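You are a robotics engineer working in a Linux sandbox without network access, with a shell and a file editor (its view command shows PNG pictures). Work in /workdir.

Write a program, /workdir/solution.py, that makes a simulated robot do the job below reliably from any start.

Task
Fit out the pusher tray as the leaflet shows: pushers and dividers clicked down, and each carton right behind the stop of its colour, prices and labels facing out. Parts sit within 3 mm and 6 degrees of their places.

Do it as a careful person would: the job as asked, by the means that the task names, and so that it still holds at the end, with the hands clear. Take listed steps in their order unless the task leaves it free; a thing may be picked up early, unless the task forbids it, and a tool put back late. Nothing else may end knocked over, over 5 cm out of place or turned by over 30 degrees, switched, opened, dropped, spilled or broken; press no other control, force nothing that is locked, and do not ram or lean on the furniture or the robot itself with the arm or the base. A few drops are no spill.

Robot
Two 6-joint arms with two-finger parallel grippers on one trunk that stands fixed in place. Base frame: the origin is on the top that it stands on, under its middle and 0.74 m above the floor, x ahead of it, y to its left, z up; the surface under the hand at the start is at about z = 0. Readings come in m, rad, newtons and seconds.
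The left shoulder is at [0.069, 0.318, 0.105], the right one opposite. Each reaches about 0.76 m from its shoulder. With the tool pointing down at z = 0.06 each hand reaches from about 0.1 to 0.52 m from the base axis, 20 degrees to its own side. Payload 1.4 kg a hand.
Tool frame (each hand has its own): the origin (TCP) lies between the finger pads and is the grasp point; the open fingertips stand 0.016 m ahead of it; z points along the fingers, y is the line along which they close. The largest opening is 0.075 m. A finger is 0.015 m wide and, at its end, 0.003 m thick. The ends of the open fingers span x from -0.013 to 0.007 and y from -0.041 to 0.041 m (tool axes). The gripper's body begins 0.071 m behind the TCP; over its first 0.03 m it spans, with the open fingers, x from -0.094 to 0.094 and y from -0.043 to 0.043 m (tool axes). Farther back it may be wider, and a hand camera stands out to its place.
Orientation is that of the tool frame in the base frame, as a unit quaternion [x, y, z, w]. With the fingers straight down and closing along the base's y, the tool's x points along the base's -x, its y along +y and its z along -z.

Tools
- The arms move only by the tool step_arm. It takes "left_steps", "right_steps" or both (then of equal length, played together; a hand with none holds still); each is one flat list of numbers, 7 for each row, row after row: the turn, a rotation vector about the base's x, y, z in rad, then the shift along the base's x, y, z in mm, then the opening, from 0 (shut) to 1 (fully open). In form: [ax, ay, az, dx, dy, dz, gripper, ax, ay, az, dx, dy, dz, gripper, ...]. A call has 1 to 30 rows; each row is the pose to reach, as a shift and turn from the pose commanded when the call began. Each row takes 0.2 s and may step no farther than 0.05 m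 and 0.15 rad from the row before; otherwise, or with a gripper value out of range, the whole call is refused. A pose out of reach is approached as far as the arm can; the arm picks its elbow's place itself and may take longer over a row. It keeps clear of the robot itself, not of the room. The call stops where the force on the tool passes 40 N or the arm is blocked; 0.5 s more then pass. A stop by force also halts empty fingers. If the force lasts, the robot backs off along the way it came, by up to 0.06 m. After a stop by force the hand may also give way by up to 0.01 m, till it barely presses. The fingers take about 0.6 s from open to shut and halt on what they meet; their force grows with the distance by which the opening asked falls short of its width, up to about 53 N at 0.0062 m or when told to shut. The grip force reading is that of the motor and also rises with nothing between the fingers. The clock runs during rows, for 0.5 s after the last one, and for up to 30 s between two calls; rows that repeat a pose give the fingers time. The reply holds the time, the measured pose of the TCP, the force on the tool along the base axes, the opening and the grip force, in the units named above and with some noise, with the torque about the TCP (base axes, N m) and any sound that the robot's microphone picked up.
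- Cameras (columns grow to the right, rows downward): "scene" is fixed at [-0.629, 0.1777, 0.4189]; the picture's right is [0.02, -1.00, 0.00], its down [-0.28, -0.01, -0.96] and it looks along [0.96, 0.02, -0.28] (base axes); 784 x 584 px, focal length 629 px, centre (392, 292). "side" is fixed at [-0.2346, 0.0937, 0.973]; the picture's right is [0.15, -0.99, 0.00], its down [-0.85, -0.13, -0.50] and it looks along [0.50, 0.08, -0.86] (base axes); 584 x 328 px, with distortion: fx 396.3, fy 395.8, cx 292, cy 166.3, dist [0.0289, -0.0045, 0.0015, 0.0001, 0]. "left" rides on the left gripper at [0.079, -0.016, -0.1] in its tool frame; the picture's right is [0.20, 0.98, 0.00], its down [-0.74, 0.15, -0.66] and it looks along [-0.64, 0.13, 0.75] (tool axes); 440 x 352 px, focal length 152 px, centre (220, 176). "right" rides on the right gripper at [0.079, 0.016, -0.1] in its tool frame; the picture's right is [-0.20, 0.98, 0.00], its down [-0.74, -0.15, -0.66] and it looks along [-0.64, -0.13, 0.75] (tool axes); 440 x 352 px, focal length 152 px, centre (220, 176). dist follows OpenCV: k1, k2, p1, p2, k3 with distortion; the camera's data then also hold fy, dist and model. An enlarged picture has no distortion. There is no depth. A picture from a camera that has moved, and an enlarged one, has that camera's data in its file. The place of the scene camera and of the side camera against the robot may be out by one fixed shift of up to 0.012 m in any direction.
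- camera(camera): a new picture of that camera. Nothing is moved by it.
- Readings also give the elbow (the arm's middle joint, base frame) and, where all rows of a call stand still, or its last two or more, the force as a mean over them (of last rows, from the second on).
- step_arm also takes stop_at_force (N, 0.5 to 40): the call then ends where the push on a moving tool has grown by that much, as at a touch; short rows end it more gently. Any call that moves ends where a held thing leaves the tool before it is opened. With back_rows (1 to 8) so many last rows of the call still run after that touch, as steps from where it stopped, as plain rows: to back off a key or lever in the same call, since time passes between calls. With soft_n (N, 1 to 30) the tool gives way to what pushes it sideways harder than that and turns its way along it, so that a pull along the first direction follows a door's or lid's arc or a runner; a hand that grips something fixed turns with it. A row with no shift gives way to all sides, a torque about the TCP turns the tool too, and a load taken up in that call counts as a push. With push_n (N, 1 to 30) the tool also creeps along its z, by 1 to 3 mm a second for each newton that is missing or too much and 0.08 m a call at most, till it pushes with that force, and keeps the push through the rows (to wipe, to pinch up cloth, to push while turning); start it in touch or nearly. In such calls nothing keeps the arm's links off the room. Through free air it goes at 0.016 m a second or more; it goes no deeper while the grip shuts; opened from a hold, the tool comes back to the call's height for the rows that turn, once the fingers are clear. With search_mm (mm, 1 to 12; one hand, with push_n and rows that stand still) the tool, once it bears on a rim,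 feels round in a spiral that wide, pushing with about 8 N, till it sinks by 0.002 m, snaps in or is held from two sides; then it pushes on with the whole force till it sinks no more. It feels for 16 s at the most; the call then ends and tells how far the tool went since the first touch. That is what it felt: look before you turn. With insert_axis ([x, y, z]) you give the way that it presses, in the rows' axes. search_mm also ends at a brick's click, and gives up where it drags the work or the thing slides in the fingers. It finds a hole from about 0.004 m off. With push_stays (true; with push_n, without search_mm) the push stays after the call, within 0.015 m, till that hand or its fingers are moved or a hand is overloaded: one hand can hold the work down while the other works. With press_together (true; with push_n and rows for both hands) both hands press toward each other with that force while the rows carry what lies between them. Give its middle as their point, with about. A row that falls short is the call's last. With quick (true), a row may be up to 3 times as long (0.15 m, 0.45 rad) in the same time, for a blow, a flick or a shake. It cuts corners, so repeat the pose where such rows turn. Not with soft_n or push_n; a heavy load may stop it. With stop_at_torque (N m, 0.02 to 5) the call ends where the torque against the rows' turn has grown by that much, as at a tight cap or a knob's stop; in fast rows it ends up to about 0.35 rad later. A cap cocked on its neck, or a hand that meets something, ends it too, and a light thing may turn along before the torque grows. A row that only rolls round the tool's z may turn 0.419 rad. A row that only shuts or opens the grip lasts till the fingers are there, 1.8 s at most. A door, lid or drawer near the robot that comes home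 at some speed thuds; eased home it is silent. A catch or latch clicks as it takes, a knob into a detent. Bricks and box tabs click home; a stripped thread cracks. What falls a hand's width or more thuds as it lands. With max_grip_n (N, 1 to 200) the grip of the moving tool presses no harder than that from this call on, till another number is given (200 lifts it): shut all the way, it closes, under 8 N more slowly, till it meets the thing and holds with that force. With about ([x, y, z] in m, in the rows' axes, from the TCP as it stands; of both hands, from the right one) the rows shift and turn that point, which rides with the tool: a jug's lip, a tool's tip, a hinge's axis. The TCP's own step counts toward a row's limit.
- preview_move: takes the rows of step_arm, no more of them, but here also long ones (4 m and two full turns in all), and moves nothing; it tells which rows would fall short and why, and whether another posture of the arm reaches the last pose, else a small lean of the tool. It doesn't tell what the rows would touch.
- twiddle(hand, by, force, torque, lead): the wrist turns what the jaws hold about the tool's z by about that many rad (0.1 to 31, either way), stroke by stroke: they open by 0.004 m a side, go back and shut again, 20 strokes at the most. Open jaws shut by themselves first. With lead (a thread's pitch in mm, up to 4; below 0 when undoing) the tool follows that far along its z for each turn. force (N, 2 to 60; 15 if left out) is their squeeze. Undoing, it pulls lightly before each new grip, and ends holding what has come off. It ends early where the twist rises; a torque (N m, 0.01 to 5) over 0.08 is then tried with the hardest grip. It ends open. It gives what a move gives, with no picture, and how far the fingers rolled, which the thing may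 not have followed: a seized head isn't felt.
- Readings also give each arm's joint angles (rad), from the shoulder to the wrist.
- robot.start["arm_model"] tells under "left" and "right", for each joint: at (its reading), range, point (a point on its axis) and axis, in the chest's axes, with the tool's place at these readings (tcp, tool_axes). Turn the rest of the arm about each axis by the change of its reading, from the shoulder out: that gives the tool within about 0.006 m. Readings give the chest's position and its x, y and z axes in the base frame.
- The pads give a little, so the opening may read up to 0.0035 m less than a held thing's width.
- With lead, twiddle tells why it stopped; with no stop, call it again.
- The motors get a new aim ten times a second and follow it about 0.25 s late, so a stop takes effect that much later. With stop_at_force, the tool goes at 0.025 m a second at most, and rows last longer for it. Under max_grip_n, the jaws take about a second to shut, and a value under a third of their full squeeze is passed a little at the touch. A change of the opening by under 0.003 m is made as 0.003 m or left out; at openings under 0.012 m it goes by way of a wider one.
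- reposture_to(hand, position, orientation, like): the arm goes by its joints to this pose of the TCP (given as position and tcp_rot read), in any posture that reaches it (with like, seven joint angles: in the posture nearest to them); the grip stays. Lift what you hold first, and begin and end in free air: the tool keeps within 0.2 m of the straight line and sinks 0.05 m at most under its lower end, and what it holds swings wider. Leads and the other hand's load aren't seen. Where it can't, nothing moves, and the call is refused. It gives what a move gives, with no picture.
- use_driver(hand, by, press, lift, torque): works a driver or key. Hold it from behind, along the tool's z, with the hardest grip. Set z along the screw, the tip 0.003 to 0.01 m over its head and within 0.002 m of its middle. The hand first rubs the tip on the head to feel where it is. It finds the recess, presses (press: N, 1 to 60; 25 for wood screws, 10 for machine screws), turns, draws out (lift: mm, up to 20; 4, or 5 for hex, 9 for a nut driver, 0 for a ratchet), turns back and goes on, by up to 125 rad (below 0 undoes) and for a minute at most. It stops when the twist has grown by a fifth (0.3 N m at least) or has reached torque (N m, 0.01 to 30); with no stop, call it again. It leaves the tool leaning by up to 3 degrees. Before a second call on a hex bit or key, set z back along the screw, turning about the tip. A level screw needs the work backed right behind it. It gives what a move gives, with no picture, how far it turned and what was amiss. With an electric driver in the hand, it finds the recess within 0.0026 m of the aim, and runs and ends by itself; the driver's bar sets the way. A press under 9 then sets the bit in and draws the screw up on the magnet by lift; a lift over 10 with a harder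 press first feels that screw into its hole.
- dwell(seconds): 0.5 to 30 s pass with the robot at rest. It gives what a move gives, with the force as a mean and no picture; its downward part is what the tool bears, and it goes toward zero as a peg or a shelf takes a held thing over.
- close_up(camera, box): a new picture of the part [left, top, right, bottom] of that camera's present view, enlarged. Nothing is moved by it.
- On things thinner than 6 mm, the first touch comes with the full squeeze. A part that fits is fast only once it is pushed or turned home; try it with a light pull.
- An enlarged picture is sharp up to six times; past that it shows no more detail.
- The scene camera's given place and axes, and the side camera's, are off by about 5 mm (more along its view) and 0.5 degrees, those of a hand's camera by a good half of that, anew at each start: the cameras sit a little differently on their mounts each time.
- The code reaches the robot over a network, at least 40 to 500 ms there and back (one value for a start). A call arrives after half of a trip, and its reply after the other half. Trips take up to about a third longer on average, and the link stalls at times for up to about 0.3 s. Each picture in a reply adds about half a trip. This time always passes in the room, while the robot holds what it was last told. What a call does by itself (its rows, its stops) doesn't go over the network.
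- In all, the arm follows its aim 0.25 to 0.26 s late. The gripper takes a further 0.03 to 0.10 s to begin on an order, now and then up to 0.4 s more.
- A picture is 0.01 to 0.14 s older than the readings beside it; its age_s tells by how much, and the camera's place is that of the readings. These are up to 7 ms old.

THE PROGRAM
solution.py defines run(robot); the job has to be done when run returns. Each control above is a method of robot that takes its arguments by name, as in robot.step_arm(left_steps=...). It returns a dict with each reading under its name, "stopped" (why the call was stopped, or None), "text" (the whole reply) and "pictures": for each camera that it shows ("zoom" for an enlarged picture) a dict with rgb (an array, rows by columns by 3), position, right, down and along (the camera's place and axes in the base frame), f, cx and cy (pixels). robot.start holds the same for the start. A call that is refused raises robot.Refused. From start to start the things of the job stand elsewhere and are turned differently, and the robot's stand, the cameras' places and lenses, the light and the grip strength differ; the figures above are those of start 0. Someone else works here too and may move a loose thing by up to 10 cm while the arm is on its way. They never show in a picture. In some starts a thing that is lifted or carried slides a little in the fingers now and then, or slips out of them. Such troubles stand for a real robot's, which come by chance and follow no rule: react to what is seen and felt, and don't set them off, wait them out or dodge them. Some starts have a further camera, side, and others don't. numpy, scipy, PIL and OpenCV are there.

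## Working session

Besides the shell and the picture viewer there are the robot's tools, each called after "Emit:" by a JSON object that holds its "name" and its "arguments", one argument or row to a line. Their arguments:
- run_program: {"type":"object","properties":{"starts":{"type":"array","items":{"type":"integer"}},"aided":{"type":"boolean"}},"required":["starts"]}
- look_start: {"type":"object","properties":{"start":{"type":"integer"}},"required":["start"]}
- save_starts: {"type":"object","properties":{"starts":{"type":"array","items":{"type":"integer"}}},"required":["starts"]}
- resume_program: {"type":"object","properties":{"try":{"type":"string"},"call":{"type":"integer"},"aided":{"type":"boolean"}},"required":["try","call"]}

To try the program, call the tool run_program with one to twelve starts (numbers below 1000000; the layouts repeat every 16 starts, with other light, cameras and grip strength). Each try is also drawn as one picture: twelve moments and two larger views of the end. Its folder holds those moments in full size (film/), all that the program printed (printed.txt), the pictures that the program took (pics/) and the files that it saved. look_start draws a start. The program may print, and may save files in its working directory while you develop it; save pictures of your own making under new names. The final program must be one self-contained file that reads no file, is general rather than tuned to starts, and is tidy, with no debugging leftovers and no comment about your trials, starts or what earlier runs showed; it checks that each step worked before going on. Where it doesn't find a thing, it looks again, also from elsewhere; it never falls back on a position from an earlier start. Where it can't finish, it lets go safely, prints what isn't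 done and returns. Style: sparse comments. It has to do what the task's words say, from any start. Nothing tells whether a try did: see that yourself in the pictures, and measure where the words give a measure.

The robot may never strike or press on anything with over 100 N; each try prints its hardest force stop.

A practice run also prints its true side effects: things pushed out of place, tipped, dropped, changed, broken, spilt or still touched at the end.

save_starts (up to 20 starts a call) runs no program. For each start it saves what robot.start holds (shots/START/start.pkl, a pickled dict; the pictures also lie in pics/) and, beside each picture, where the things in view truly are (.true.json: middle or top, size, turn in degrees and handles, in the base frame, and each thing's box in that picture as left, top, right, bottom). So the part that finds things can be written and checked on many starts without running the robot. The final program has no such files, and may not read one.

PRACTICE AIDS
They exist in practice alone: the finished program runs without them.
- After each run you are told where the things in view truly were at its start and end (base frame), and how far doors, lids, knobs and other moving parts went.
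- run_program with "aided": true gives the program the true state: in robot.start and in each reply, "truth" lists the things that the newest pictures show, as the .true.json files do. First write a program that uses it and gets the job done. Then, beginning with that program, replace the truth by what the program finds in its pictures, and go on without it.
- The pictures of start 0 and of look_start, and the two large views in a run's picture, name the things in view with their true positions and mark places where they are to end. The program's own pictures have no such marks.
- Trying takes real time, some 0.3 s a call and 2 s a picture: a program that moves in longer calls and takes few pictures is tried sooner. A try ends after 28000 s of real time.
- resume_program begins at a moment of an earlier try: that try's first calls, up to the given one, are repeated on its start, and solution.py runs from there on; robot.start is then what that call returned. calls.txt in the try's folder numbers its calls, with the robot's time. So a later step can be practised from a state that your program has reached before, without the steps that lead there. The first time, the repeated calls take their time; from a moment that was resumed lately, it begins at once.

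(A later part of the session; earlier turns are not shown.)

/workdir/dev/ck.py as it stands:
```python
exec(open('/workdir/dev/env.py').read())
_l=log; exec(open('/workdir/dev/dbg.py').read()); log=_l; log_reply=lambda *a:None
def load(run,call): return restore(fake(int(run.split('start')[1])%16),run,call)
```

```bash
cd /workdir; cat src/60_hands.py
```

```text
# ---------------------------------------------------------------- handling the parts

POKES = np.array([turn(z=yaw * DEG) @ turn(y=tilt * DEG) @ turn(z=roll * DEG) @ turn(x=PI) @ shift(0.002, 0, -0.016)
                  for yaw in range(0, 360, 30) for tilt in (0, 15, 30, 45) for roll in (0, 90, 180, 270)])


class Hands(Survey):
    """The single steps: pick up, put down, hand over and press home."""

    may_slide = True

    def look_at(self, arm, thing):
        shot = self.shoot(arm)
        shot.enlarge_on(place(thing.T, thing.shape.corners))
        return shot

    def confirm(self, thing, shot):
        """Where the shot has a resting thing, for the hand that took it."""
        fit = best_fit(shot.views(self.scene(thing))[::-1], thing.shape, nearby(thing.T, 5 * MM),
                       lambda S: belief(S, 0.006, 0.002, 0.012, 0.06), 5)
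        log('   confirm', thing.name, '%.2f' % fit.score, round(fit.seen), offset(thing.T, fit.T) * U)  #D
        keep('confirm', shot, fit)  #D
        if fit.score < (0.31 if thing.kind in STOP_KINDS.values() else 0.4) - 0.05 * min(thing.doubts, 2):
            thing.doubts += 1
            thing.leave(None)
            raise Trouble(f'the {thing.name} is not where it was')
        if self.review([shot], [t for t in self.loose(thing.T[None, :3, 3], 0.15) if t is not thing]):
            raise Trouble(f'something near the {thing.name} has moved')
        return fit

    def check_grip(self, thing, shots):
        """Fits a held thing, which may have slid between the pads. Tells by how much it has."""
        arm, before = thing.arm, thing.T
        if not arm.holds(thing.grasp):
            raise Trouble(f'the {thing.name} has slipped out')
        H, views = arm.tool(), [view for shot in shots for view in shot.views(self.scene(thing))][::-1]

        def prior(T):
            A = adjoint(inv(H) @ T)
            return T, A.T @ np.diag(np.array([0.003, 0.0015, 0.003, 0.012, 0.04, 0.012]) ** -2) @ A

        fit = Fit(views, thing.shape, before, prior(before), (3.5, 2.5, 2, 1.5, 1, 0.7))
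        if fit.score < max(0.55, thing.match - 0.12):
            starts = [H @ shift(x * MM, 0, z * MM) @ turn(y=a * DEG) @ thing.grip
                      for x in (-7, 0, 7) for z in (-6, 0, 6, 12) for a in (0, -8, 8, -17, 17, -28, 28)]
            other = best_fit(views, thing.shape, starts, prior, 5)
            fit = other if other.score > max(fit.score + 0.1, 0.5) else fit
        log('   grip', '%.2f' % fit.score, round(fit.seen), offset(inv(thing.grip), inv(fit.T) @ H) * U, 'gap %.1f' % (arm.gap * 1e3))  #D
        keep('grip', shots, fit)  #D
        thing.match = fit.score
        thing.regrip(inv(H) @ (fit.T if fit.score > 0.35 else before))
        return thing.kind.distance(before, thing.T)

    def shut(self, arm, grasp, thing):
        arm.send([arm.aim] * 4, 0.0, grasp.squeeze)
        log('   shut gap %.1f' % (arm.gap * 1e3), arm.force)  #D
        if not arm.holds(grasp):
            arm.part(grasp.opening)
            raise Trouble(f'the {arm.side} hand did not get hold of the {thing.name}')

    def close_on(self, arm, grasp, thing, T, way=UP):
        """On a flat thing, the fingertips close while they are pressed down."""
        arm.settle(shifted(T, 0.03 * way), 3 * MM, 2)
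        arm.creep_to(T)
        if thing.flat:
            arm.creep(shift(z=-0.007) @ arm.tool(arm.aim))
        self.shut(arm, grasp, thing)

    def withdraw(self, arm, opening):
        """Lets go and rises clear."""
        arm.part(opening)
        arm.creep(shift(z=0.03) @ arm.tool(), stride=0.003)

    def on_tray(self, thing):
        return TRAY.distance(place(inv(self.tray.T) @ thing.T, thing.shape.points)).min() < 3 * MM

    def pick(self, thing, arm, grasp, skew):
        opening = widened(grasp.opening, skew)
        T, way, _ = levelled(thing.T @ grasp.G, opening, skew)
        self.descend(arm, shifted(T, 0.03 * way + 0.04 * UP), opening)
        shot = self.look_at(arm, thing)
        fit = self.confirm(thing, shot)
        self.sightings.append(Sighting(shot, thing.spot, fit))
        X = fit.T @ grasp.G
        T = shift(z=max(0, -lowest(fingers(X, opening)))) @ X if thing.flat else levelled(X, opening, skew)[0]
        self.close_on(arm, grasp, thing, T, way)
        free = thing.kind.at_rest(thing.T) and not self.on_tray(thing)
        thing.home = thing.T if free else thing.home
        raised = (arm.tool() - X)[2, 3] * (not skew)
        thing.take(arm, grasp, inv(shift(z=raised) @ X) @ fit.T)
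        arm.creep(shift(z=0.022 if free else 0.05) @ arm.tool(), stride=0.002)
        self.ascend(arm)
        self.check_grip(thing, [self.look_at(arm, thing)])

    def put(self, thing, X):
        """Puts a thing down, unless it has slid so far that this has to be planned anew."""
        arm = thing.arm
        self.descend(arm, shift(z=0.05) @ X @ inv(thing.grip))
        if self.check_grip(thing, [self.look_at(arm, thing)]) > 8 * MM:
            return
        T = X @ inv(thing.grip)
        arm.settle(shift(z=0.02) @ T, 4 * MM, 1)
        arm.creep_to(shift(z=0.004) @ T)
        arm.creep(shift(z=-0.004) @ T, 0.5 * (arm.aim - arm.q))
        opening = thing.grasp.opening
        thing.leave(Spot(thing.kind.settled(thing.T)))
        self.withdraw(arm, opening)
        self.ascend(arm)

    def hand_over(self, thing, X, taker, grasp):
        giver = thing.arm
        self.park(taker)
        self.travel(giver, giver.joints(X @ inv(thing.grip)))
        giver.settle(X @ inv(thing.grip), 4 * MM, 1)
        if self.check_grip(thing, [self.look_at(giver, thing)]) > 8 * MM:
            return
        self.travel(taker, taker.joints(thing.T @ grasp.G @ shift(z=-0.07)), grasp.opening)
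        shot = self.look_at(taker, thing)
        fit = best_fit(shot.views(self.scene(thing))[::-1], thing.shape, nearby(thing.T, 6 * MM, (-6 * MM, 0, 6 * MM)),
                       lambda S: belief(S, 0.006, 0.006, 0.025, 0.025), 5)
        log('   offered', '%.2f' % fit.score, round(fit.seen), offset(thing.T, fit.T) * U)  #D
        keep('offered', shot, fit)  #D
        T = (fit.T if fit.score > 0.35 else thing.T) @ grasp.G
        try:
            taker.settle(T @ shift(z=-0.035), 2.5 * MM)
            taker.creep_to(T, 2 * MM)
            self.shut(taker, grasp, thing)
        except Trouble:
            taker.creep(T @ shift(z=-0.07), stride=0.004)
            raise
        opening = thing.grasp.opening
        thing.take(taker, grasp, inv(grasp.G))
        giver.part(opening)
        giver.creep(giver.tool() @ shift(z=-0.07), stride=0.004)
        self.check_grip(thing, [self.look_at(taker, thing)])
        self.travel(giver, self.rest_posture(giver))

    def elbow_room(self):
        """The shift of the tray, well under 5 cm, that takes the stops' slots away from the arms' feet; or None."""
        ways = np.array([(d * np.cos(a), d * np.sin(a), 0) for d in (0, 0.022, 0.03, 0.038) for a in np.arange(24) * PI / 12])
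        X = shifted(self.tray.T, ways)
        slots = carried(X, np.array([seat.at[:3, 3] for seat in STAGES[2]]))
        far = np.min([np.linalg.norm(slots - arm.foot, axis=2) for arm in self.arms], axis=(0, 2))
        clear = room([(X, TRAY)], self.scene(self.tray) + self.fixtures())
        cost = (0.132 - far).clip(0) + 0.4 * np.linalg.norm(ways, axis=1) + (0.02 - clear).clip(0) + (clear < 0.008)
        return ways[cost.argmin()] if far[0] < 0.118 and ways[cost.argmin()].any() else None

    def slide_tray(self):
        """Draws the empty tray along by its rear rail. That is done once at the most."""
        tray, way, planner = self.tray, self.elbow_room(), Planner(self, self.tray, [])
        if way is None or planner.picks[0].min() == np.inf or len(tray.failures) > 3:
            self.may_slide = False
            return
        arm, grasp = planner.holds[planner.picks[0].argmin()]
        tray.failures.append((arm, grasp, 'pick'))
        self.descend(arm, shift(z=0.07) @ tray.T @ grasp.G, grasp.opening)
        self.close_on(arm, grasp, tray, self.tray_fit(self.look_at(arm, tray)) @ grasp.G)
        start, self.may_slide = arm.tool(), False
        for pull in np.arange(0, 20, 1.5):
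            arm.creep(shift(*way) @ start, arm.give(pull * unit(way)))
            log('   slid', pull, way * 1e3, (arm.tool() - start)[:3, 3] * 1e3, offset(start, arm.tool())[3:] / DEG, arm.force)  #D
            if (way - (arm.tool() - start)[:3, 3]) @ unit(way) < 5 * MM:
                break
        arm.relax()
        self.tray_moved(arm.tool() @ inv(start) @ tray.T)
        self.withdraw(arm, grasp.opening)
        self.ascend(arm)
        self.tray_fit(self.look_at(arm, tray))

    def seat_shot(self, arm, seat):
        shot, long = self.shoot(arm), seat.kind.shape.radius > 0.08
        for P in place(inv(shot.C) @ self.tray.T @ seat.at, [(0, -0.085, 0.01), (0, 0.085, 0.01)] if long else [(0, 0, 0.025)]):
            if shot.wide.shows(P, 10) and shot.wide.pixel(P)[1] < 0.68 * shot.wide.size[1]:
                shot.enlarge(shot.wide.pixel(P), shot.wide.size / (3 if long else 2.5))
        return shot

    def listen(self, arm, thing):
        """A snap tells that the part is home; a pop, that some part has come loose."""
        if 'pop' in arm.heard:
            for part in self.fixed():
                part.presses_due = part.seat.buttons[:1]
        if arm.snapped and thing.seat.buttons:
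            thing.presses_due, thing.clicked = [], True
        arm.heard = set()

    def seat_fit(self, thing, shots):
        """Fits a part in shots that are aligned with the tray. Tells also whether it sits right, or None if it is hidden."""
        S, middle = thing.T, frame(thing.shape.middle)
        starts = [S @ shift(0, y, z) for y, z in ((0, 0), (0.005, 0), (0.01, 0), (-0.004, 0), (0, 0.005), (0, 0.01))]
        views = [view for shot in shots for view in shot.views(self.scene(thing))][::-1]
        seated = Fit(views, thing.shape, S, belief(S, 0.003, 0.001, 0.015, 0.03), (2.5, 2, 1.5, 1, 0.7))
        fit = best_fit(views, thing.shape, starts, lambda T: belief(T, 0.003, 0.002, 0.04, 0.04), 4) if views else seated
        fit = fit if fit.score > seated.score + 0.1 else seated
        off = offset(S @ middle, fit.T @ middle)
        log('   seated?', thing.name, '%.2f' % seated.score, '%.2f' % fit.score, round(fit.seen), off * U)  #D
        keep('seated', shots, fit)  #D
        near = np.linalg.norm(off[:3]) < thing.seat.play and np.linalg.norm(off[3:]) < 5.3 * DEG
        return fit, None if fit.seen < 25 else bool(near and fit.score > 0.3)

    def check_seat(self, thing, shots):
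        """A part that doesn't seem to sit right gets further looks, and counts as loose again unless most show it right."""
        if self.seat_fit(thing, shots)[1] is not False:
            return
        shots = shots + self.aligned(self.inspect(place(thing.T, thing.shape.corners), 3 - len(shots), shots), self.tray.T)
        votes = [self.seat_fit(thing, [shot])[1] for shot in shots]
        if votes.count(True) <= votes.count(False):
            fit = self.seat_fit(thing, shots)[0]
            thing.leave(Spot(fit.T) if fit.score > 0.45 else None)
            raise Trouble(f'the {thing.name} does not sit right')

    def check_facing(self, thing, shots):
        """A part counts as loose again if its print faces the wrong way."""
        for further in (True, True, False):
            flip, margin = facing(thing.kind, thing.T, shots, self.scene(thing))
            log('   faces out?', thing.name, flip is thing.kind.flips[0], round(margin, 1))  #D
            if margin > (1.5 if flip is thing.kind.flips[0] else 3.5):
                break
            if not further:
                return
            shots = shots + self.aligned(self.inspect(place(thing.T, thing.shape.corners), 1, shots), self.tray.T)
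        if flip is not thing.kind.flips[0]:
            thing.leave(Spot(thing.T @ flip))
            raise Trouble(f'the {thing.name} is the wrong way round')

    def poke(self, thing, button):
        """The arm and the pose of its shut fingers for pressing on a part and on nothing else."""
        pokes, options = POKES[np.abs(POKES[:, 0, 0]) > 0.98] if thing.kind is DIVIDER_KIND else POKES, []
        others = self.scene(thing, self.tray) + [(thing.T, trigger) for _, trigger in thing.kind.triggers]
        for arm in self.arms:
            Q = np.array([arm.joints(shift(z=z) @ thing.T @ button @ pokes) for z in (0, 0.014, 0.04)])
            clear = room(arm.hand(shift(z=-0.004) @ thing.T @ button @ pokes, 0.0), others)
            cost = strain(arm, Q) + 0.4 * np.abs(Q[0] - arm.q).sum(1) + 6 * (1 - clear / 0.016).clip(0) ** 2 + 2 * pokes[:, 2, 2]
            space = self.space(arm, parked=True)
            options += [(cost[i], arm, button @ pokes[i]) for i in np.argsort(cost)[:60]
                        if cost[i] < np.inf and space.clearance(Q[1:, i], 0.0).min() > 0.007]
        if not options:
            raise Trouble(f'no fingertip gets to the {thing.name}')
        return min(options, key=lambda option: option[0])[1:]

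    def press(self, thing):
        """Presses a part home, at the next of its buttons."""
        button, *thing.presses_due = thing.presses_due
        arm, poke = self.poke(thing, button)
        self.descend(arm, shift(z=0.045) @ thing.T @ poke, 0.0)
        shot = self.seat_shot(arm, thing.seat)
        tray = self.tray_fit(shot)
        S, shot.correction = tray @ thing.seat.at, self.tray.T @ inv(tray)
        if not thing.clicked:
            self.check_seat(thing, [shot])
        if apart(arm.tool(), S @ poke)[0] > 0.06:
            self.descend(arm, shift(z=0.045) @ S @ poke, 0.0)
        arm.heard = set()
        arm.settle(shift(z=0.014) @ S @ poke, 2.5 * MM, 2)
        arm.creep(shift(z=-0.002) @ S @ poke)
        arm.bear((S @ button)[:3, 3], 39)
        self.listen(arm, thing)
        arm.creep(shift(z=0.03) @ S @ poke, stride=0.004)
        self.ascend(arm)


class Fitting:
    """Brings a held part into its seat by sight. A small part is watched by the other hand's camera as well."""

    PROBES = [(0, 0), (0, 0), (0.7, 0), (-0.7, 0), (0, -1), (0, 1), (0.7, -1), (-0.7, -1)]
    RUBS = [(0, -0.7), (0, -4.5), (0, 3.5), (2.5, -0.7), (-2.5, -0.7)]
    RIM, SWING = 10 * MM, np.eye(6)[1]

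    def __init__(self, hands, thing, seat, X):
        self.hands, self.thing, self.seat, self.arm = hands, thing, seat, thing.arm
        self.S, self.watcher = hands.tray.T @ seat.at, None
        self.flip = inv(self.S) @ X

    def posture(self, E):
        return self.seat.posture(self.arm, self.S, E, self.flip @ inv(self.thing.grip))

    def over(self, E):
        return self.arm.tool(self.posture(E))

    def post_watcher(self):
        hands, corners = self.hands, self.thing.shape.corners
        space = hands.space(hands.other(self.arm))
        space.obstacles += self.arm.body(self.posture(np.eye(4)), OPEN)
        P = np.vstack([place(T, corners) for T in (self.S @ self.seat.entry[0], self.S @ self.seat.entry[-1])])
        swept = sum((self.arm.body(self.posture(E), OPEN) for E in self.seat.path), [])
        q, _ = hands.outlook(space, P, np.ones(len(P)), normal=self.S[:3, 1], shunned=swept)
        if q is not None:
            with suppress(NoWay):
                hands.travel(space.arm, q, OPEN)
                self.watcher = space.arm

    def shots(self):
        """What both cameras see, as the holding hand has the tray."""
        hands, shot = self.hands, self.hands.seat_shot(self.arm, self.seat)
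        tray = hands.tray_fit(shot)
        self.S = tray @ self.seat.at
        return [shot] + hands.aligned([hands.look_at(self.watcher, self.thing)] if self.watcher else [], tray)

    def look(self):
        """Finds the seat and the part anew. Tells how far the part has slid in the fingers."""
        thing, shots = self.thing, self.shots()
        slid = self.hands.check_grip(thing, shots)
        if thing.kind.marks and thing.match > 0.5:
            flip, margin = facing(thing.kind, thing.T, shots, self.hands.scene(thing))
            log('   facing', flip is thing.kind.flips[0], round(margin, 1))  #D
            if margin > 3 and flip is not thing.kind.flips[0]:
                thing.regrip(thing.grip @ flip)
                raise Trouble(f'the {thing.name} is the wrong way round')
        return slid

    def line_up(self, E, within):
        self.arm.settle(self.over(E), 2.5 * MM, 2)
        for _ in range(2):
            self.look()
            if self.arm.miss(self.over(E)) > within:
                self.arm.settle(self.over(E), within)
            if self.seat.push or self.arm.miss(self.over(E)) < within:
                break

    def thread(self):
        """Brings a carton's foot in between the dividers, and on to just over its place."""
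        above, between, last = self.seat.entry
        for _ in range(4):
            self.line_up(above, 1.3 * MM)
            self.arm.creep(self.over(between))
            if self.look() < 3.5 * MM and apart(self.arm.tool(), self.over(between))[0] < 7 * MM:
                self.arm.creep_to(self.over(last @ shift(0, 0.001, 0.002)), 5 * MM)
                return self.line_up(last, 1.3 * MM)
            self.arm.creep(self.over(above))
        raise Trouble(f'the {self.thing.name} does not go in')

    def snug(self):
        """Lowers a carton almost to the floor and brings its foot up against the stop."""
        arm, aim = self.arm, np.array([0, 2.5, 2]) * MM
        for k in range(4):
            arm.creep(self.over(shift(*aim)))
            if k:
                self.look()
            foot = offset(self.S, self.thing.T)[:3]
            log('   snug', aim * 1e3, offset(self.S, self.thing.T) * U, arm.force)  #D
            if k and foot[1] < 0.4 * MM and abs(foot[0]) < 1.5 * MM:
                return
            aim += ((0, -1.8 * MM, 1.5 * MM) - foot) * (0.5, 1, 0.6)

    def foot(self, q):
        """The corners of the part's underside over its seat, for a posture."""
        P = self.thing.shape.corners
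        return place(inv(self.S) @ self.arm.tool(q) @ self.thing.grip, P[P[:, 2] < 0.1 * MM])

    def swung(self, q, height, measure=np.mean):
        """The posture with only the shoulder turned, until the underside is at a height."""
        z = [measure(self.foot(q + d * self.SWING)[:, 2]) for d in (0, -0.01)]
        return q - 0.01 * self.SWING * (height - z[0]) / (z[1] - z[0])

    def poise(self, probe):
        """Comes to rest where the shoulder alone takes the part into its notches, so that the other joints stay put."""
        arm, mouth = self.arm, self.posture(probe @ shift(0, -0.7 * MM, self.RIM))
        q = self.swung(mouth, self.RIM + 6 * MM, np.min)
        for _ in range(7):
            arm.settle(arm.tool(q), tries=1)
            through = self.swung(arm.q, self.RIM)
            error = np.abs(self.foot(through) - self.foot(mouth)).max(0)
            log('   poise', np.round(error * 1e3, 2).tolist())  #D
            if (error < np.array([0.45, 0.7, 2]) * MM).all():
                break
            q = q - 0.5 * (through - mouth)

    def on_rim(self):
        log('   height', (self.foot(self.arm.q)[:, 2] * 1e3), self.foot(self.arm.q).mean(0) * 1e3, self.arm.force, self.arm.heard)  #D
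        return self.foot(self.arm.q)[:, 2].max() > 8.5 * MM

    def swing_down(self):
        """Turns the shoulder, which lags, on and on until the part is in the rails or bears on them."""
        arm = self.arm
        step = self.swung(arm.q, self.RIM - 6 * MM) - arm.q
        for _ in range(7):
            arm.creep(arm.tool(arm.aim + step))
            step, heights = 0.5 * DEG * self.SWING, self.foot(arm.q)[:, 2]
            log('   swing %.1f %.1f lag %.2f' % (heights.min() * 1e3, heights.max() * 1e3, (arm.aim - arm.q)[1] / DEG), arm.force)  #D
            if heights.max() < 7.5 * MM or heights.min() < 3.5 * MM or (arm.aim - arm.q) @ self.SWING > 2.4 * DEG:
                break

    def swing_in(self, probe):
        """Lowers a long part into both rails. A divider that lands on a rim is rubbed about on it."""
        arm = self.arm
        self.poise(probe)
        self.swing_down()
        for x, y in self.RUBS if self.thing.kind is DIVIDER_KIND else ():
            if not self.on_rim():
                break
            height = min(self.foot(arm.q)[:, 2].mean(), self.RIM)
            arm.rub(self.over(probe @ shift(x * MM, y * MM, height)))
        if self.on_rim():
            return False
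        arm.creep(self.over(shift(0, -0.7 * MM, -MM)))
        if not arm.snapped:
            self.look()
        self.on_rim()  #D
        return arm.snapped or self.foot(arm.q)[:, 2].max() < 6.5 * MM

    def drop_in(self, probe):
        """Lowers a stop into its slot."""
        arm, T = self.arm, self.over(probe)
        for z in (6, -1, -5):
            arm.creep(shift(z=z * MM) @ T)
            height = (arm.tool() - T)[2, 3]
            log('   lower', z, (arm.tool() - T)[:3, 3] * 1e3, offset(T, arm.tool())[3:] / DEG, arm.force, arm.heard)  #D
            if not 4.5 * MM < height < 11.5 * MM:
                break
        return height < 4.5 * MM

    def insert(self):
        """Lowers the part into its slots. If it lands on a rim, it is tried again a little to the side."""
        arm, thing, (*before, last) = self.arm, self.thing, self.seat.entry
        for E in before:
            self.line_up(E, 2 * MM)
            arm.creep_to(self.over(last))
        for x, y in self.PROBES:
            probe = shift(x * MM, y * MM)
            self.line_up(probe @ last, (4 if self.seat.buttons else 1.2) * MM)
            if not thing.kind.spared([thing.grasp])[0]:
                break
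            if self.swing_in(probe) if self.seat.buttons else self.drop_in(probe):
                return
            arm.creep(self.over(last))
        arm.creep(self.over(self.seat.entry[0]))
        raise Trouble(f'the {thing.name} does not go in')

    def run(self):
        hands, thing, seat, arm = self.hands, self.thing, self.seat, self.arm
        hands.descend(arm, self.over(shift(z=0.025) @ seat.entry[0]))
        if not seat.buttons:
            self.post_watcher()
        self.look()
        arm.heard = set()
        if seat.push:
            self.insert()
            if not arm.snapped:
                arm.bear(arm.tool()[:3, 3], seat.push)
        else:
            self.thread()
            self.snug()
        opening = thing.grasp.parting
        thing.leave(hands.tray.spot, seat)
        thing.presses_due = seat.buttons
        hands.listen(arm, thing)
        hands.withdraw(arm, opening)
        if not seat.buttons:
            arm.move(hands.ladder(arm, arm.tool(arm.aim), arm.gap)[:3])
            shots = self.shots()
            for shot in shots:
                shot.correction = thing.T @ inv(self.S) @ shot.correction
            hands.check_seat(thing, shots)
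        hands.ascend(arm)
```

```bash
cd /workdir; cat src/52_survey.py
```

```text
# ---------------------------------------------------------------- finding the things

def nearby(T, step, heights=(0,)):
    return [shift(x, y, z) @ T for x, y in itertools.product((0, -step, step), repeat=2) for z in heights]


@lru_cache
def assembly(seats):
    """The tray as one shape with the parts of these seats."""
    return Shape(TRAY.solids + [Solid(place(seat.at, s.corners) / MM, s.bevel / MM, s.rgb)
                                for seat in seats for s in seat.kind.shape.solids])


def best_fit(views, shape, starts, prior, reach):
    """The best of several fits in the first view, refined in all; prior gives the belief for each start."""
    T = max((Fit(views[:1], shape, S, prior(S), np.geomspace(reach, 1, 5), 9) for S in starts), key=lambda fit: fit.score).T
    return Fit(views, shape, T, prior(T), (2.5, 2, 1.5, 1, 0.7))


class Survey(World):
    """Finds the things and keeps track of them with the hand cameras."""

    def __init__(self, robot):
        super().__init__(robot)
        self.lookouts = {arm: lookouts(arm) for arm in self.arms}
        self.sightings = []

    def shoot(self, arm):
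        return Shot(arm, self.other(arm), self.robot.camera(camera=arm.side)['pictures'][arm.side])

    def outlook(self, space, P, need, earlier=(), normal=None, shunned=()):
        """The free posture, unlike the earlier ones, that best shows the points; and how well it shows each.

        With a normal, the points are on a face that is to be seen squarely. What is shunned gets a wide berth."""
        arm, Q = space.arm, self.lookouts[space.arm]
        C = arm.camera(Q)
        worth = sharpness(C, P) * (1 if normal is None else (unit(C[:, None, :3, 3] - P) @ normal) ** 2)
        bias = np.exp(-0.06 * np.abs(Q - arm.q) @ (2, 1, 1, 1, 1, 0.5))
        for q in earlier:
            bias *= 1 - np.exp(-np.sum((C - arm.camera(q))[:, :3, 3] ** 2, 1) / 0.16 ** 2 - np.sum((Q - q) ** 2, 1) / 1.6 ** 2)
        gain, best = bias * (worth @ need), (0, None, None)
        for i in np.argsort(-gain)[:200]:
            if (gain[i] > 1.1 * best[0] and space.clearance(Q[i, None], arm.gap)[0] > 0.022
                    and room(arm.body(Q[i, None], OPEN), shunned, ample=0.05)[0] > 0.045):
                to = P - C[i, :3, 3]
                depth = cast(space.obstacles + arm.body(Q[i], arm.gap), C[i, :3, 3], unit(to))[0]
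                shown = worth[i] * (depth > np.linalg.norm(to, axis=1) - 0.025)
                if bias[i] * (shown @ need) > best[0]:
                    best = bias[i] * (shown @ need), Q[i], shown
        return best[1:]

    def tour(self, arm, P, most, enough=0.0, earlier=()):
        """Yields shots of the points from several sides, until they have been seen well enough."""
        self.park(self.other(arm))
        self.ascend(arm)
        need, earlier = np.ones(len(P)), list(earlier)
        for _ in range(most):
            q, shown = self.outlook(self.space(arm), P, need / need.mean(), earlier)
            if q is None or need.mean() < enough:
                return
            earlier.append(q)
            try:
                self.travel(arm, q, None if arm.load else OPEN)
            except NoWay:
                continue
            need *= 1 - 0.6 * shown
            yield self.shoot(arm)

    def scan(self, P, most):
        """Shots of a part of the table, each arm taking the points nearer to it."""
        far, shots = cdist(P, [arm.foot for arm in self.arms]), []
        for k in (1, 0):
            mine = (far.argmin(1) == k) & (far.min(1) > 0.1)
            for shot in self.tour(self.arms[k], P[mine], most, 0.1) if mine.sum() > 2 else ():
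                for u in (0.25, 0.75):
                    shot.enlarge(shot.wide.size * (u, 0.25), shot.wide.size / 2)
                shots.append(shot)
        return shots

    def inspect(self, P, count, earlier=()):
        """Close shots of one thing."""
        shots = []
        for arm in sorted(self.arms, key=lambda arm: np.linalg.norm(arm.foot - P.mean(0)) + bool(arm.load)):
            for shot in self.tour(arm, P, count - len(shots), earlier=[s.q for s in earlier if s.arm is arm]):
                shot.enlarge_on(P)
                shots.append(shot)
            if len(shots) == count:
                break
        return shots

    def rise(self):
        for arm in self.arms:
            T = arm.tool()
            lifted = arm.joints(frame((*T[:2, 3], max(T[2, 3], 0.165)), T[:3, :3]))
            lifted[3] = min(lifted[3], 1.5)
            arm.move([lifted, np.array([arm.q[0], -0.62, 1.95, 1.42, PI / 2, 0])])

    def lock_on(self, shot, T, spread):
        """Fits the tray in a shot whose camera may be turned by that much."""
        C, grid = shot.C, np.arange(-3, 4) * 2 * DEG
        starts = [C @ turn(a, b) @ inv(C) @ T for a in grid for b in grid if np.hypot(a, b) < spread + DEG]
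        return best_fit(shot.views([]), TRAY, starts, lambda S: belief(S, 0.02, 0.01, 0.05, 0.05), 7)

    def tray_in(self, shot):
        area = np.mgrid[-0.1:0.7:0.05, -0.5:0.7:0.05].reshape(2, -1).T
        guesses = Evidence([shot], [], area).guesses(TRAY_KIND, 6)
        fits = [Fit(shot.views([])[:1], TRAY, S, belief(S, 0.03, 0.02, 0.08, 0.1), (16, 11, 8, 5, 3, 2, 1), 10)
                for T in guesses for S in (T @ turn(z=k * PI / 2) for k in range(4))]
        fits = [self.lock_on(shot, fit.T, 2 * DEG) for fit in sorted(fits, key=lambda fit: -fit.score)[:4]]
        return [fit for fit in fits if fit.seen > 70]

    def find_tray(self):
        fits = []
        for arm, heading in itertools.product(self.arms, (0, -0.8, -0.4, 0.6, -1.3)):
            self.travel(arm, np.array([heading * np.sign(arm.foot[1]), -0.3, 1.75, 1.43, PI / 2, 0]))
            fits += self.tray_in(self.shoot(arm))
            best = max(fits, key=lambda fit: fit.score, default=None)
            log('tray?', arm.side, heading, best and (round(best.score, 2), round(best.seen), best.T[:3, 3] * 1e3))  #D
            if best and best.score > (0.6 if heading == 0 else 0.5):
                self.tray.spot = Spot(TRAY_KIND.settled(best.T))
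                return arm
        raise Trouble('the tray was not found')

    def calibrate(self, arm):
        good, P = 0, place(self.tray.T, [(x, y, 0.022) for x in (-0.1, 0, 0.1) for y in (-0.09, 0.085)])
        for shot in self.tour(arm, P, 14):
            shot.enlarge_on(place(self.tray.T, TRAY.corners * 1.1))
            fit = self.lock_on(shot, self.tray.T, (6, 6, 4, 2, 2, 2)[good] * DEG)
            log('tray', arm.side, round(fit.score, 2), round(fit.seen), offset(self.tray.T, fit.T) * U)  #D
            if fit.score > 0.4 and fit.seen > 100:
                good += 1
                self.sightings.append(Sighting(shot, self.tray.spot, fit))
                adjust(self.arms, self.sightings)
                self.bounds = [(self.tray.T, WALL), (self.tray.T, LEAFLET_ZONE)]
            if good == 6:
                return
        if good < 3:
            raise Trouble(f'the {arm.side} camera does not make out the tray')

    def fixed(self):
        return [t for t in self.things if t.clicked]

    def tray_moved(self, T):
        spot = Spot(TRAY_KIND.settled(T))
        for thing in self.things:
            if thing.seat or thing is self.tray:
                thing.spot = spot

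    def tray_seen(self, shot, order=1):
        """The tray as fitted to a shot, beginning with its first or its last picture."""
        T, fixed = self.tray.T, self.fixed()
        views, shape = shot.views(self.scene(self.tray, *fixed))[::order], assembly(tuple(t.seat for t in fixed))
        fit = best_fit(views, shape, nearby(T, 3 * MM), lambda S: belief(S, 0.004, 0.003, 0.01, 0.01), 3.5)
        if fit.score < 0.5:
            starts = [S @ turn(z=a * DEG) for S in nearby(T, 8 * MM) for a in (-3, 0, 3)]
            fit = max(fit, best_fit(views, shape, starts, lambda S: belief(S, 0.008, 0.003, 0.01, 0.04), 6), key=lambda f: f.score)
        log('   tray', shot.arm.side, '%.2f' % fit.score, round(fit.seen), offset(T, fit.T) * U)  #D
        keep('tray', shot, fit)  #D
        return fit

    def tray_fit(self, shot):
        """Where the tray is for the hand that took the shot. If it isn't there, it is searched for."""
        T, fit = self.tray.T, self.tray_seen(shot)
        if fit.score < 0.36:
            self.seek_tray(Kind('tray', assembly(tuple(t.seat for t in self.fixed())), ['dark', 'grey'], rests=UPRIGHT))
            raise Trouble('the tray was not where it had been')
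        if np.linalg.norm((fit.T - T)[:2, 3]) > 4 * MM or abs(yaw_of(inv(T) @ fit.T)) > 0.9 * DEG:
            self.tray_moved(fit.T)
        self.sightings.append(Sighting(shot, self.tray.spot, fit))
        return fit.T

    def aligned(self, shots, T):
        """Those of the shots that show the tray well, with their cameras shifted so that it is at T."""
        fits = [self.tray_seen(shot, -1) for shot in shots]
        for shot, fit in zip(shots, fits):
            shot.correction = T @ inv(fit.T) @ shot.correction
        return [shot for shot, fit in zip(shots, fits) if fit.score > 0.45]

    def seek_tray(self, kind):
        P = self.area()
        P = P[np.linalg.norm(P - self.tray.T[:3, 3], axis=1) < 0.2]
        shots, others = self.scan(self.unhidden(P), 3), self.scene(self.tray, *(t for t in self.things if t.seat))
        guesses = Evidence(shots, others + self.bounds[:1], P).guesses(kind, 8, yaw_of(self.tray.T) + np.arange(-42, 43, 3) * DEG)
        best = max((Match(kind, T, shots, others) for T in [self.tray.T] + guesses), key=lambda match: match.score)
        log('   tray again', '%.2f' % best.score, offset(self.tray.T, best.T) * U)  #D
        if best.score > 0.4:
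            self.tray_moved(best.T)

    def adopt(self, thing, match):
        self.sightings = [s for s in self.sightings if s.spot is not thing.spot]
        thing.leave(Spot(match.T))
        self.sightings += [Sighting(shot, thing.spot, fit) for shot, fit in match.fits.items()
                           if fit.score > 0.4 and thing is not self.leaflet]

    def vacant(self, kind, T):
        P = place(T, kind.shape.points)
        return all((t.shape.distance(place(inv(t.T), P)) < (3 * MM if t.kind is kind else -2 * MM)).mean() < 0.3
                   for t in self.things if t.T is not None)

    def best_match(self, kind, evidence, shots, count, fallen):
        def guesses():
            if kind in STOP_KINDS.values() and self.holder.spot:
                pockets = np.array([self.holder.T @ shift(x, 0, 0.012) for x in POCKETS])
                yield pockets[evidence.support(evidence.field(kind), kind, pockets).argmax()]
            if kind is LEAFLET_KIND:
                yield from evidence.guesses(kind, 10, yaw_of(self.tray.T) + np.arange(-14, 15, 2) * DEG)
            else:
                yield from evidence.guesses(kind, count)
            if fallen:
                yield from evidence.askew(kind, count // 2)

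        def consider(T):
            match = Match(kind, T, shots, self.scene(), 14 if kind is LEAFLET_KIND else 8)
            if self.vacant(kind, match.T):
                matches.append(match)
                matches.sort(key=lambda match: -match.score)
            return match.score > 0.64 and match in matches

        matches = []
        any(map(consider, guesses()))
        doubtful = matches[:4] if fallen else [match for match in matches[:1] if match.T[2, 2] < 0.9]
        for match, F in itertools.product(doubtful, kind.lookalikes):
            consider(kind.settled(match.T @ F))
            if not kind.at_rest(match.T):
                consider(match.T @ F)
        best = matches and matches[0]
        rng = np.random.default_rng(count)
        for k in range(30 if best and fallen and best.score < 0.64 else 1 if best else 0):
            T = best.T @ nudge(rng.normal(size=6) * np.repeat((0.003, 0.003 / kind.shape.radius), 3) * (k > 0))
            best = max(best, Match(kind, T, shots, self.scene(), 4), key=lambda match: match.score)
        return best

    def missing(self):
        return [t for t in self.things if t.T is None]

    def lost(self):
        """The missing things that are yet to be searched for."""
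        return [t for t in self.missing() if t is not self.leaflet and not t.given_up]

    def forget(self, things):
        for thing in things:
            thing.leave(None)

    def find(self, shots, P):
        """Searches the shots for the missing things, round the points. What is doubtful gets a closer look."""
        sought = self.missing()
        for attempt in range(4):
            if not self.missing() or not shots:
                break
            evidence, failed = Evidence(shots, self.scene() + self.bounds[:1], P), set()
            for thing in self.missing():
                fallen = thing.last is not None
                match = thing.kind not in failed and self.best_match(thing.kind, evidence, shots, 12 + 10 * attempt, fallen)
                sure = 0.3 if thing is self.leaflet else 0.55
                if match and attempt and 0.2 < match.score < sure:
                    closer = self.inspect(place(match.T, thing.shape.corners), 2)
                    match = Match(thing.kind, match.T, closer or shots, self.scene())
                    shots, sure = shots + closer, min(sure, 0.45) if attempt > fallen else sure
                log('find', attempt, thing.name, match and ('%.2f' % match.score, round(match.seen), match.T[:3, 3] * 1e3, match.T[2, :3]))  #D
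                if match and match.score > sure:
                    self.adopt(thing, match)
                    evidence.explain(match.T, thing.shape)
                else:
                    failed.add(thing.kind)
        adjust(self.arms, self.sightings)
        for thing in sought:
            if thing.spot:
                self.refine(thing, shots)
        adjust(self.arms, self.sightings)
        if self.leaflet.spot:
            self.bounds[1] = self.leaflet.T, LEAFLET_BULK

    def refine(self, thing, shots):
        """Fits a found thing once more, and tells its front from its back."""
        closer, others = [], self.scene(thing)
        for _ in range(4):
            T = Match(thing.kind, thing.T, shots + closer, others, 4).T
            flip, margin = facing(thing.kind, T, shots + closer, others) if thing.kind.marks else (np.eye(4), 9)
            log('refine', thing.name, offset(thing.T, T) * U, round(margin, 1))  #D
            if margin > 3.5:
                break
            closer += self.inspect(place(T, thing.shape.corners), 2, closer)
        self.adopt(thing, Match(thing.kind, T @ flip, shots + closer, others, 3))

    def area(self):
        """Points over the part of the table that the things may stand on."""
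        grid = np.mgrid[-0.46:0.55:0.05, -0.27:0.36:0.05, 0.03:0.04].reshape(3, -1).T
        return place(self.bounds[0][0], grid)

    def unhidden(self, P):
        T, shape = self.bounds[1]
        return P[shape.distance(place(inv(T), P)) > -0.03]

    def survey(self):
        self.rise()
        first = self.find_tray()
        self.bounds = [(self.tray.T, WALL), (self.tray.T, LEAFLET_ZONE)]
        for arm in (first, self.other(first)):
            self.calibrate(arm)
        self.find(self.scan(self.unhidden(self.area()), 12), self.area())
        known = self.scene(self.leaflet) + [(frame(arm.foot), ARM_FOOT) for arm in self.arms]
        self.table = ConvexHull(np.vstack([place(T, shape.corners)[:, :2] for T, shape in known]))
        self.floor = 0.0

    def review(self, shots, things):
        """Forgets those of the things that the shots should show and don't. Tells whether there were any."""
        gone = []
        for thing in things:
            match = Match(thing.kind, thing.T, shots, self.scene(thing), 6, 2)
            log('   review', thing.name, '%.2f' % match.score, round(match.seen), '%.1f' % (1e3 * thing.kind.distance(thing.T, match.T)))  #D
            if match.seen > 60 and (match.score < 0.25 or match.score > 0.5 and thing.kind.distance(thing.T, match.T) > 0.014):
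                gone.append(thing)
        self.forget(gone)
        return bool(gone)

    def loose(self, P=None, reach=0.0):
        """The things that rest outside the tray; all, or those near the points."""
        return [t for t in self.things[2:] if t.spot and not t.seat
                and (P is None or t.shape.distance(place(inv(t.T), P)).min() < reach)]

    def seek(self):
        """Looks for the missing things round where they last were, then farther and farther."""
        for reach in (0.13, 0.26, 2.0):
            lost = self.lost()
            if not lost:
                return
            P = self.area()
            if all(t.last is not None for t in lost):
                P = P[cdist(P[:, :2], [place(t.last, t.shape.middle)[:2] for t in lost]).min(1) < reach]
            shots = self.scan(self.unhidden(P), 3 + len(P) // 25) if len(P) else []
            if shots:
                self.review(shots, self.loose(P, 0.03))
                self.find(shots, P)
        for thing in self.missing():
            thing.given_up = True
```

```bash
cd /workdir; cat dev/rep.py; cat dev/t85.py; tail -60 runs/033_start115/log.txt | cut -c1-220
```

```text
exec(open('/workdir/dev/ck.py').read())
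import json
from PIL import Image
def picmap(run):
    d=f'/workdir/runs/{run}'
    calls=[int(l.split()[0]) for l in open(d+'/calls.txt') if l.split()[-1] in('camera','close_up')]
    files=sorted((f for f in os.listdir(d+'/pics') if f.endswith('png')),key=lambda f:int(f.split('_')[0]))
    files=files[len(files)-len(calls):]
    return {c:d+'/pics/'+f for c,f in zip(calls,files)}
def picdata(f):
    j=json.load(open(f[:-3]+'json')); j['rgb']=np.array(Image.open(f).convert('RGB')); return j
def shots_of(job,run,a,b,gap=None):
    M=picmap(run); rec=np.loadtxt(f'/workdir/runs/{run}/rec.txt'); out=[]
    for c,f in M.items():
        if a<=c<=b:
            if 'zoom' in f:
                if out: out[-1].pictures.append(Picture(picdata(f),out[-1].wide.table))
            else:
                for arm in job.arms:
                    r=rec[(rec[:,0]<c)&(rec[:,1]==(arm.side=='left'))]
                    if len(r): arm.q=r[-1,8:14]
                    if gap: arm.gap=gap
                arm=job.arms['right' in f]; s=Shot(arm,job.other(arm),picdata(f)); s.call=c; out.append(s)
    return out
exec(open('/workdir/dev/rep.py').read())
import types
rng=np.random.default_rng(0)
def log(*a): print(*a)
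def send(s,path,opening=None,squeeze=None):
    s.aim=np.array(path[-1]); s.q=s.aim+rng.normal(size=6)*.0008
    if opening is not None: s.opening=opening; s.gap=opening or WANT[0]
Arm.send=send; WANT=[0]
class F0:
    def __init__(s,T): s.T=T
Fitting.look=lambda s:0; Fitting.shots=lambda s:[]; Hands.look_at=lambda s,a,t:None; Hands.check_grip=lambda s,t,x:0; Hands.check_seat=lambda *a:None
Hands.confirm=lambda s,t,x:F0(t.T)
def shut(s,arm,g,t): arm.gap=g.width; print('   tips',lowest(fingers(arm.tool(),g.opening))*1e3, arm.tool()[2,1]/DEG)
Hands.shut=shut
job=load(sys.argv[1],int(sys.argv[2]))
Sighting=lambda *a:None
seats=next(filter(None, map(job.free, STAGES)), [])
t,g=job.choose(seats); plan=Planner(job,t,g).search(); print(t.name,plan[0],show(plan[1]))
arm,grasp,X,how=plan[1][0]; job.pick(t,arm,grasp,plan[2])
if isinstance(how,Seat): Fitting(job,t,how,X).run()
1470 c538    settle 0 [-1.6 -1.2  0.6  0.4 -0.3  0.2] 2.8
1470 c538    poise [0.5, 1.87, 0.31]
1479 c539    settle 0 [ 1.7 -1.2  2.5  0.4  0.5 -0.1] 2.3
1479 c539    poise [0.5, 0.82, 0.35]
1488 c540    settle 0 [ 2.2 -1.1 -0.8  0.1  0.2 -0.2] 2.8
1488 c540    poise [0.54, 2.86, 0.31]
1493 c541    swing 6.9 8.0 lag 0.46 [ 0.   0.  -1.3]
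1497 c542    swing 5.5 7.2 lag 0.65 [-0.7  0.6 -0.1]
1497 c542    height [5.5 7.2 5.5 7.2 5.6 7.1 5.6 7.1] [-0.7 -2.1  6.3] [-0.7  0.6 -0.1] set()
1497 c542    height [5.5 7.2 5.5 7.2 5.6 7.1 5.6 7.1] [-0.7 -2.1  6.3] [-0.7  0.6 -0.1] set()
1503 c546    tray left 0.78 559 [-1.1 -0.4 -0.3  0.   0.2  0.1]
1503 c546    grip 0.86 176 [-0.1  0.1  0.4  0.2  0.3 -0. ] gap 2.1
1503 c546    height [3.2 1.5 3.2 1.5 3.1 1.6 3.1 1.6] [ 0.  -0.5  2.3] [ 0.6  0.3 -0.1] set()
1506 c547    bear 9.0 [-1.4  1.3 -1.4] [ 0.  -0.   0.2  0.1 -0.2 -0.1] [-0.3  0.1  5.4] set()
1508 c548    bear 13.5 [-1.9  1.7 -2.4] [-0.1  0.1  0.2  0.3 -0.5 -0.1] [-0.7 -1.   9.2] set()
1513 c549    bear 18.0 [-3.4  2.6 -3.2] [-0.1  0.2  0.2  0.7 -0.6 -0.1] [-0.5 -0.2 11.6] set()
1515 c550    bear 22.5 [-4.7  2.9 -5.8] [-0.1  0.2  0.8  0.3 -0.4  0.2] [ 2.8 -3.3 15.6] {'snap'}
1527 c555 CK
1530 c555 STEP divider [544.  192.2   7.7] 14.3 l[-10,-34,26 w52 t90]air r[0,0,42 w3 t0]table l[0,-27,42 w3 t15] 0
1536 c559    confirm divider 0.88 149 [-0.6  0.7  0.3 -0.2 -0.2  0. ]
1544 c561    settle 1 [-1.6  2.2 -1.4 -0.3 -0.4  0. ] 2.6
1547 c562    creep [ 0.9  1.  -1.5] [-0.2  0.  -0.1] [-3.4 -1.  -0.2]
1551 c564    shut gap 51.0 [-2.   0.  -0.3]
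1559 c568    grip 0.83 114 [-2.   2.  -0.2 -0.  -0.4  1.1] gap 51.0
1559 c568 CK
1561 c568 STEP divider held 10.6 l[-16,-36,27 w52 t90]air r[0,0,42 w3 t0]table l[0,-27,42 w3 t15] 0
1573 c570    settle 0 [ 1.3 -1.5  0.6 -0.1 -0.6  0.4] 2.8
1574 c572    grip 0.79 111 [ 1.4 -2.   0.9 -0.   0.3 -0. ] gap 51.0
1580 c575    offered 0.65 102 [-0.5  3.7 -1.2 -0.6  0.5  0.6]
1592 c577    settle 1 [ 0.1 -1.   0.3  0.  -0.   0.2] 1.0
1599 c578    creep [ 0.1 -0.1  1.6] [ 0.2 -0.1  0.4] [ 0.7 -0.5 -0.6]
1600 c579    shut gap 2.1 [0.1 0.2 0. ]
1611 c584    grip 0.79 103 [-3.4  1.1  1.2 -0.   0.2 -0.3] gap 2.1
1620 c586    reply left [ 0.8  0.1 -2.5] None  left hand out of reach, approached as far as the arm can: row 2 (row 2: the arm can't take that pose from this posture; short by 0.012 m and 0.105 rad)
1620 c586 TROUBLE the left arm stopped short 
1620 c586 CK
1626 c588 STEP divider held 3.9 r[-1,3,41 w3 t0]table l[0,27,42 w3 t15] 0
1634 c588 TROUBLE no free way for the left arm 
1634 c588 CK
1650 c589 STEP divider held 6.4 r[-1,3,41 w3 t0]table l[0,27,42 w3 t15] 0
1657 c589 TROUBLE no free way for the left arm 
1657 c589 CK
1673 c590 STEP divider held 8.9 r[-1,3,41 w3 t0]table l[0,27,42 w3 t15] 0
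1680 c590 TROUBLE no free way for the left arm 
1680 c590 CK
1695 c591 STEP divider held 11.4 r[-1,3,41 w3 t0]table l[0,27,42 w3 t15] 0
1704 c591 TROUBLE no free way for the left arm 
1704 c591 CK
1721 c592 STEP divider held 13.9 r[-1,3,41 w3 t0]table l[0,27,42 w3 t15] 0
1728 c592 TROUBLE no free way for the left arm 
1728 c592 CK
1744 c593 STEP divider held 16.4 r[-1,3,41 w3 t0]table l[0,27,42 w3 t15] 0
1753 c593 TROUBLE no free way for the left arm 
1753 c593 CK
1772 c594 STEP divider held 18.9 r[-1,3,41 w3 t0]table l[0,27,42 w3 t15] 0
1781 c594 TROUBLE no free way for the left arm 
1781 c594 CK
1798 c595 STEP divider held 21.4 r[-1,3,41 w3 t0]table l[0,27,42 w3 t15] 0
1806 c595 TROUBLE no free way for the left arm 
1806 c595 END 344 MB 160 s cpu
```

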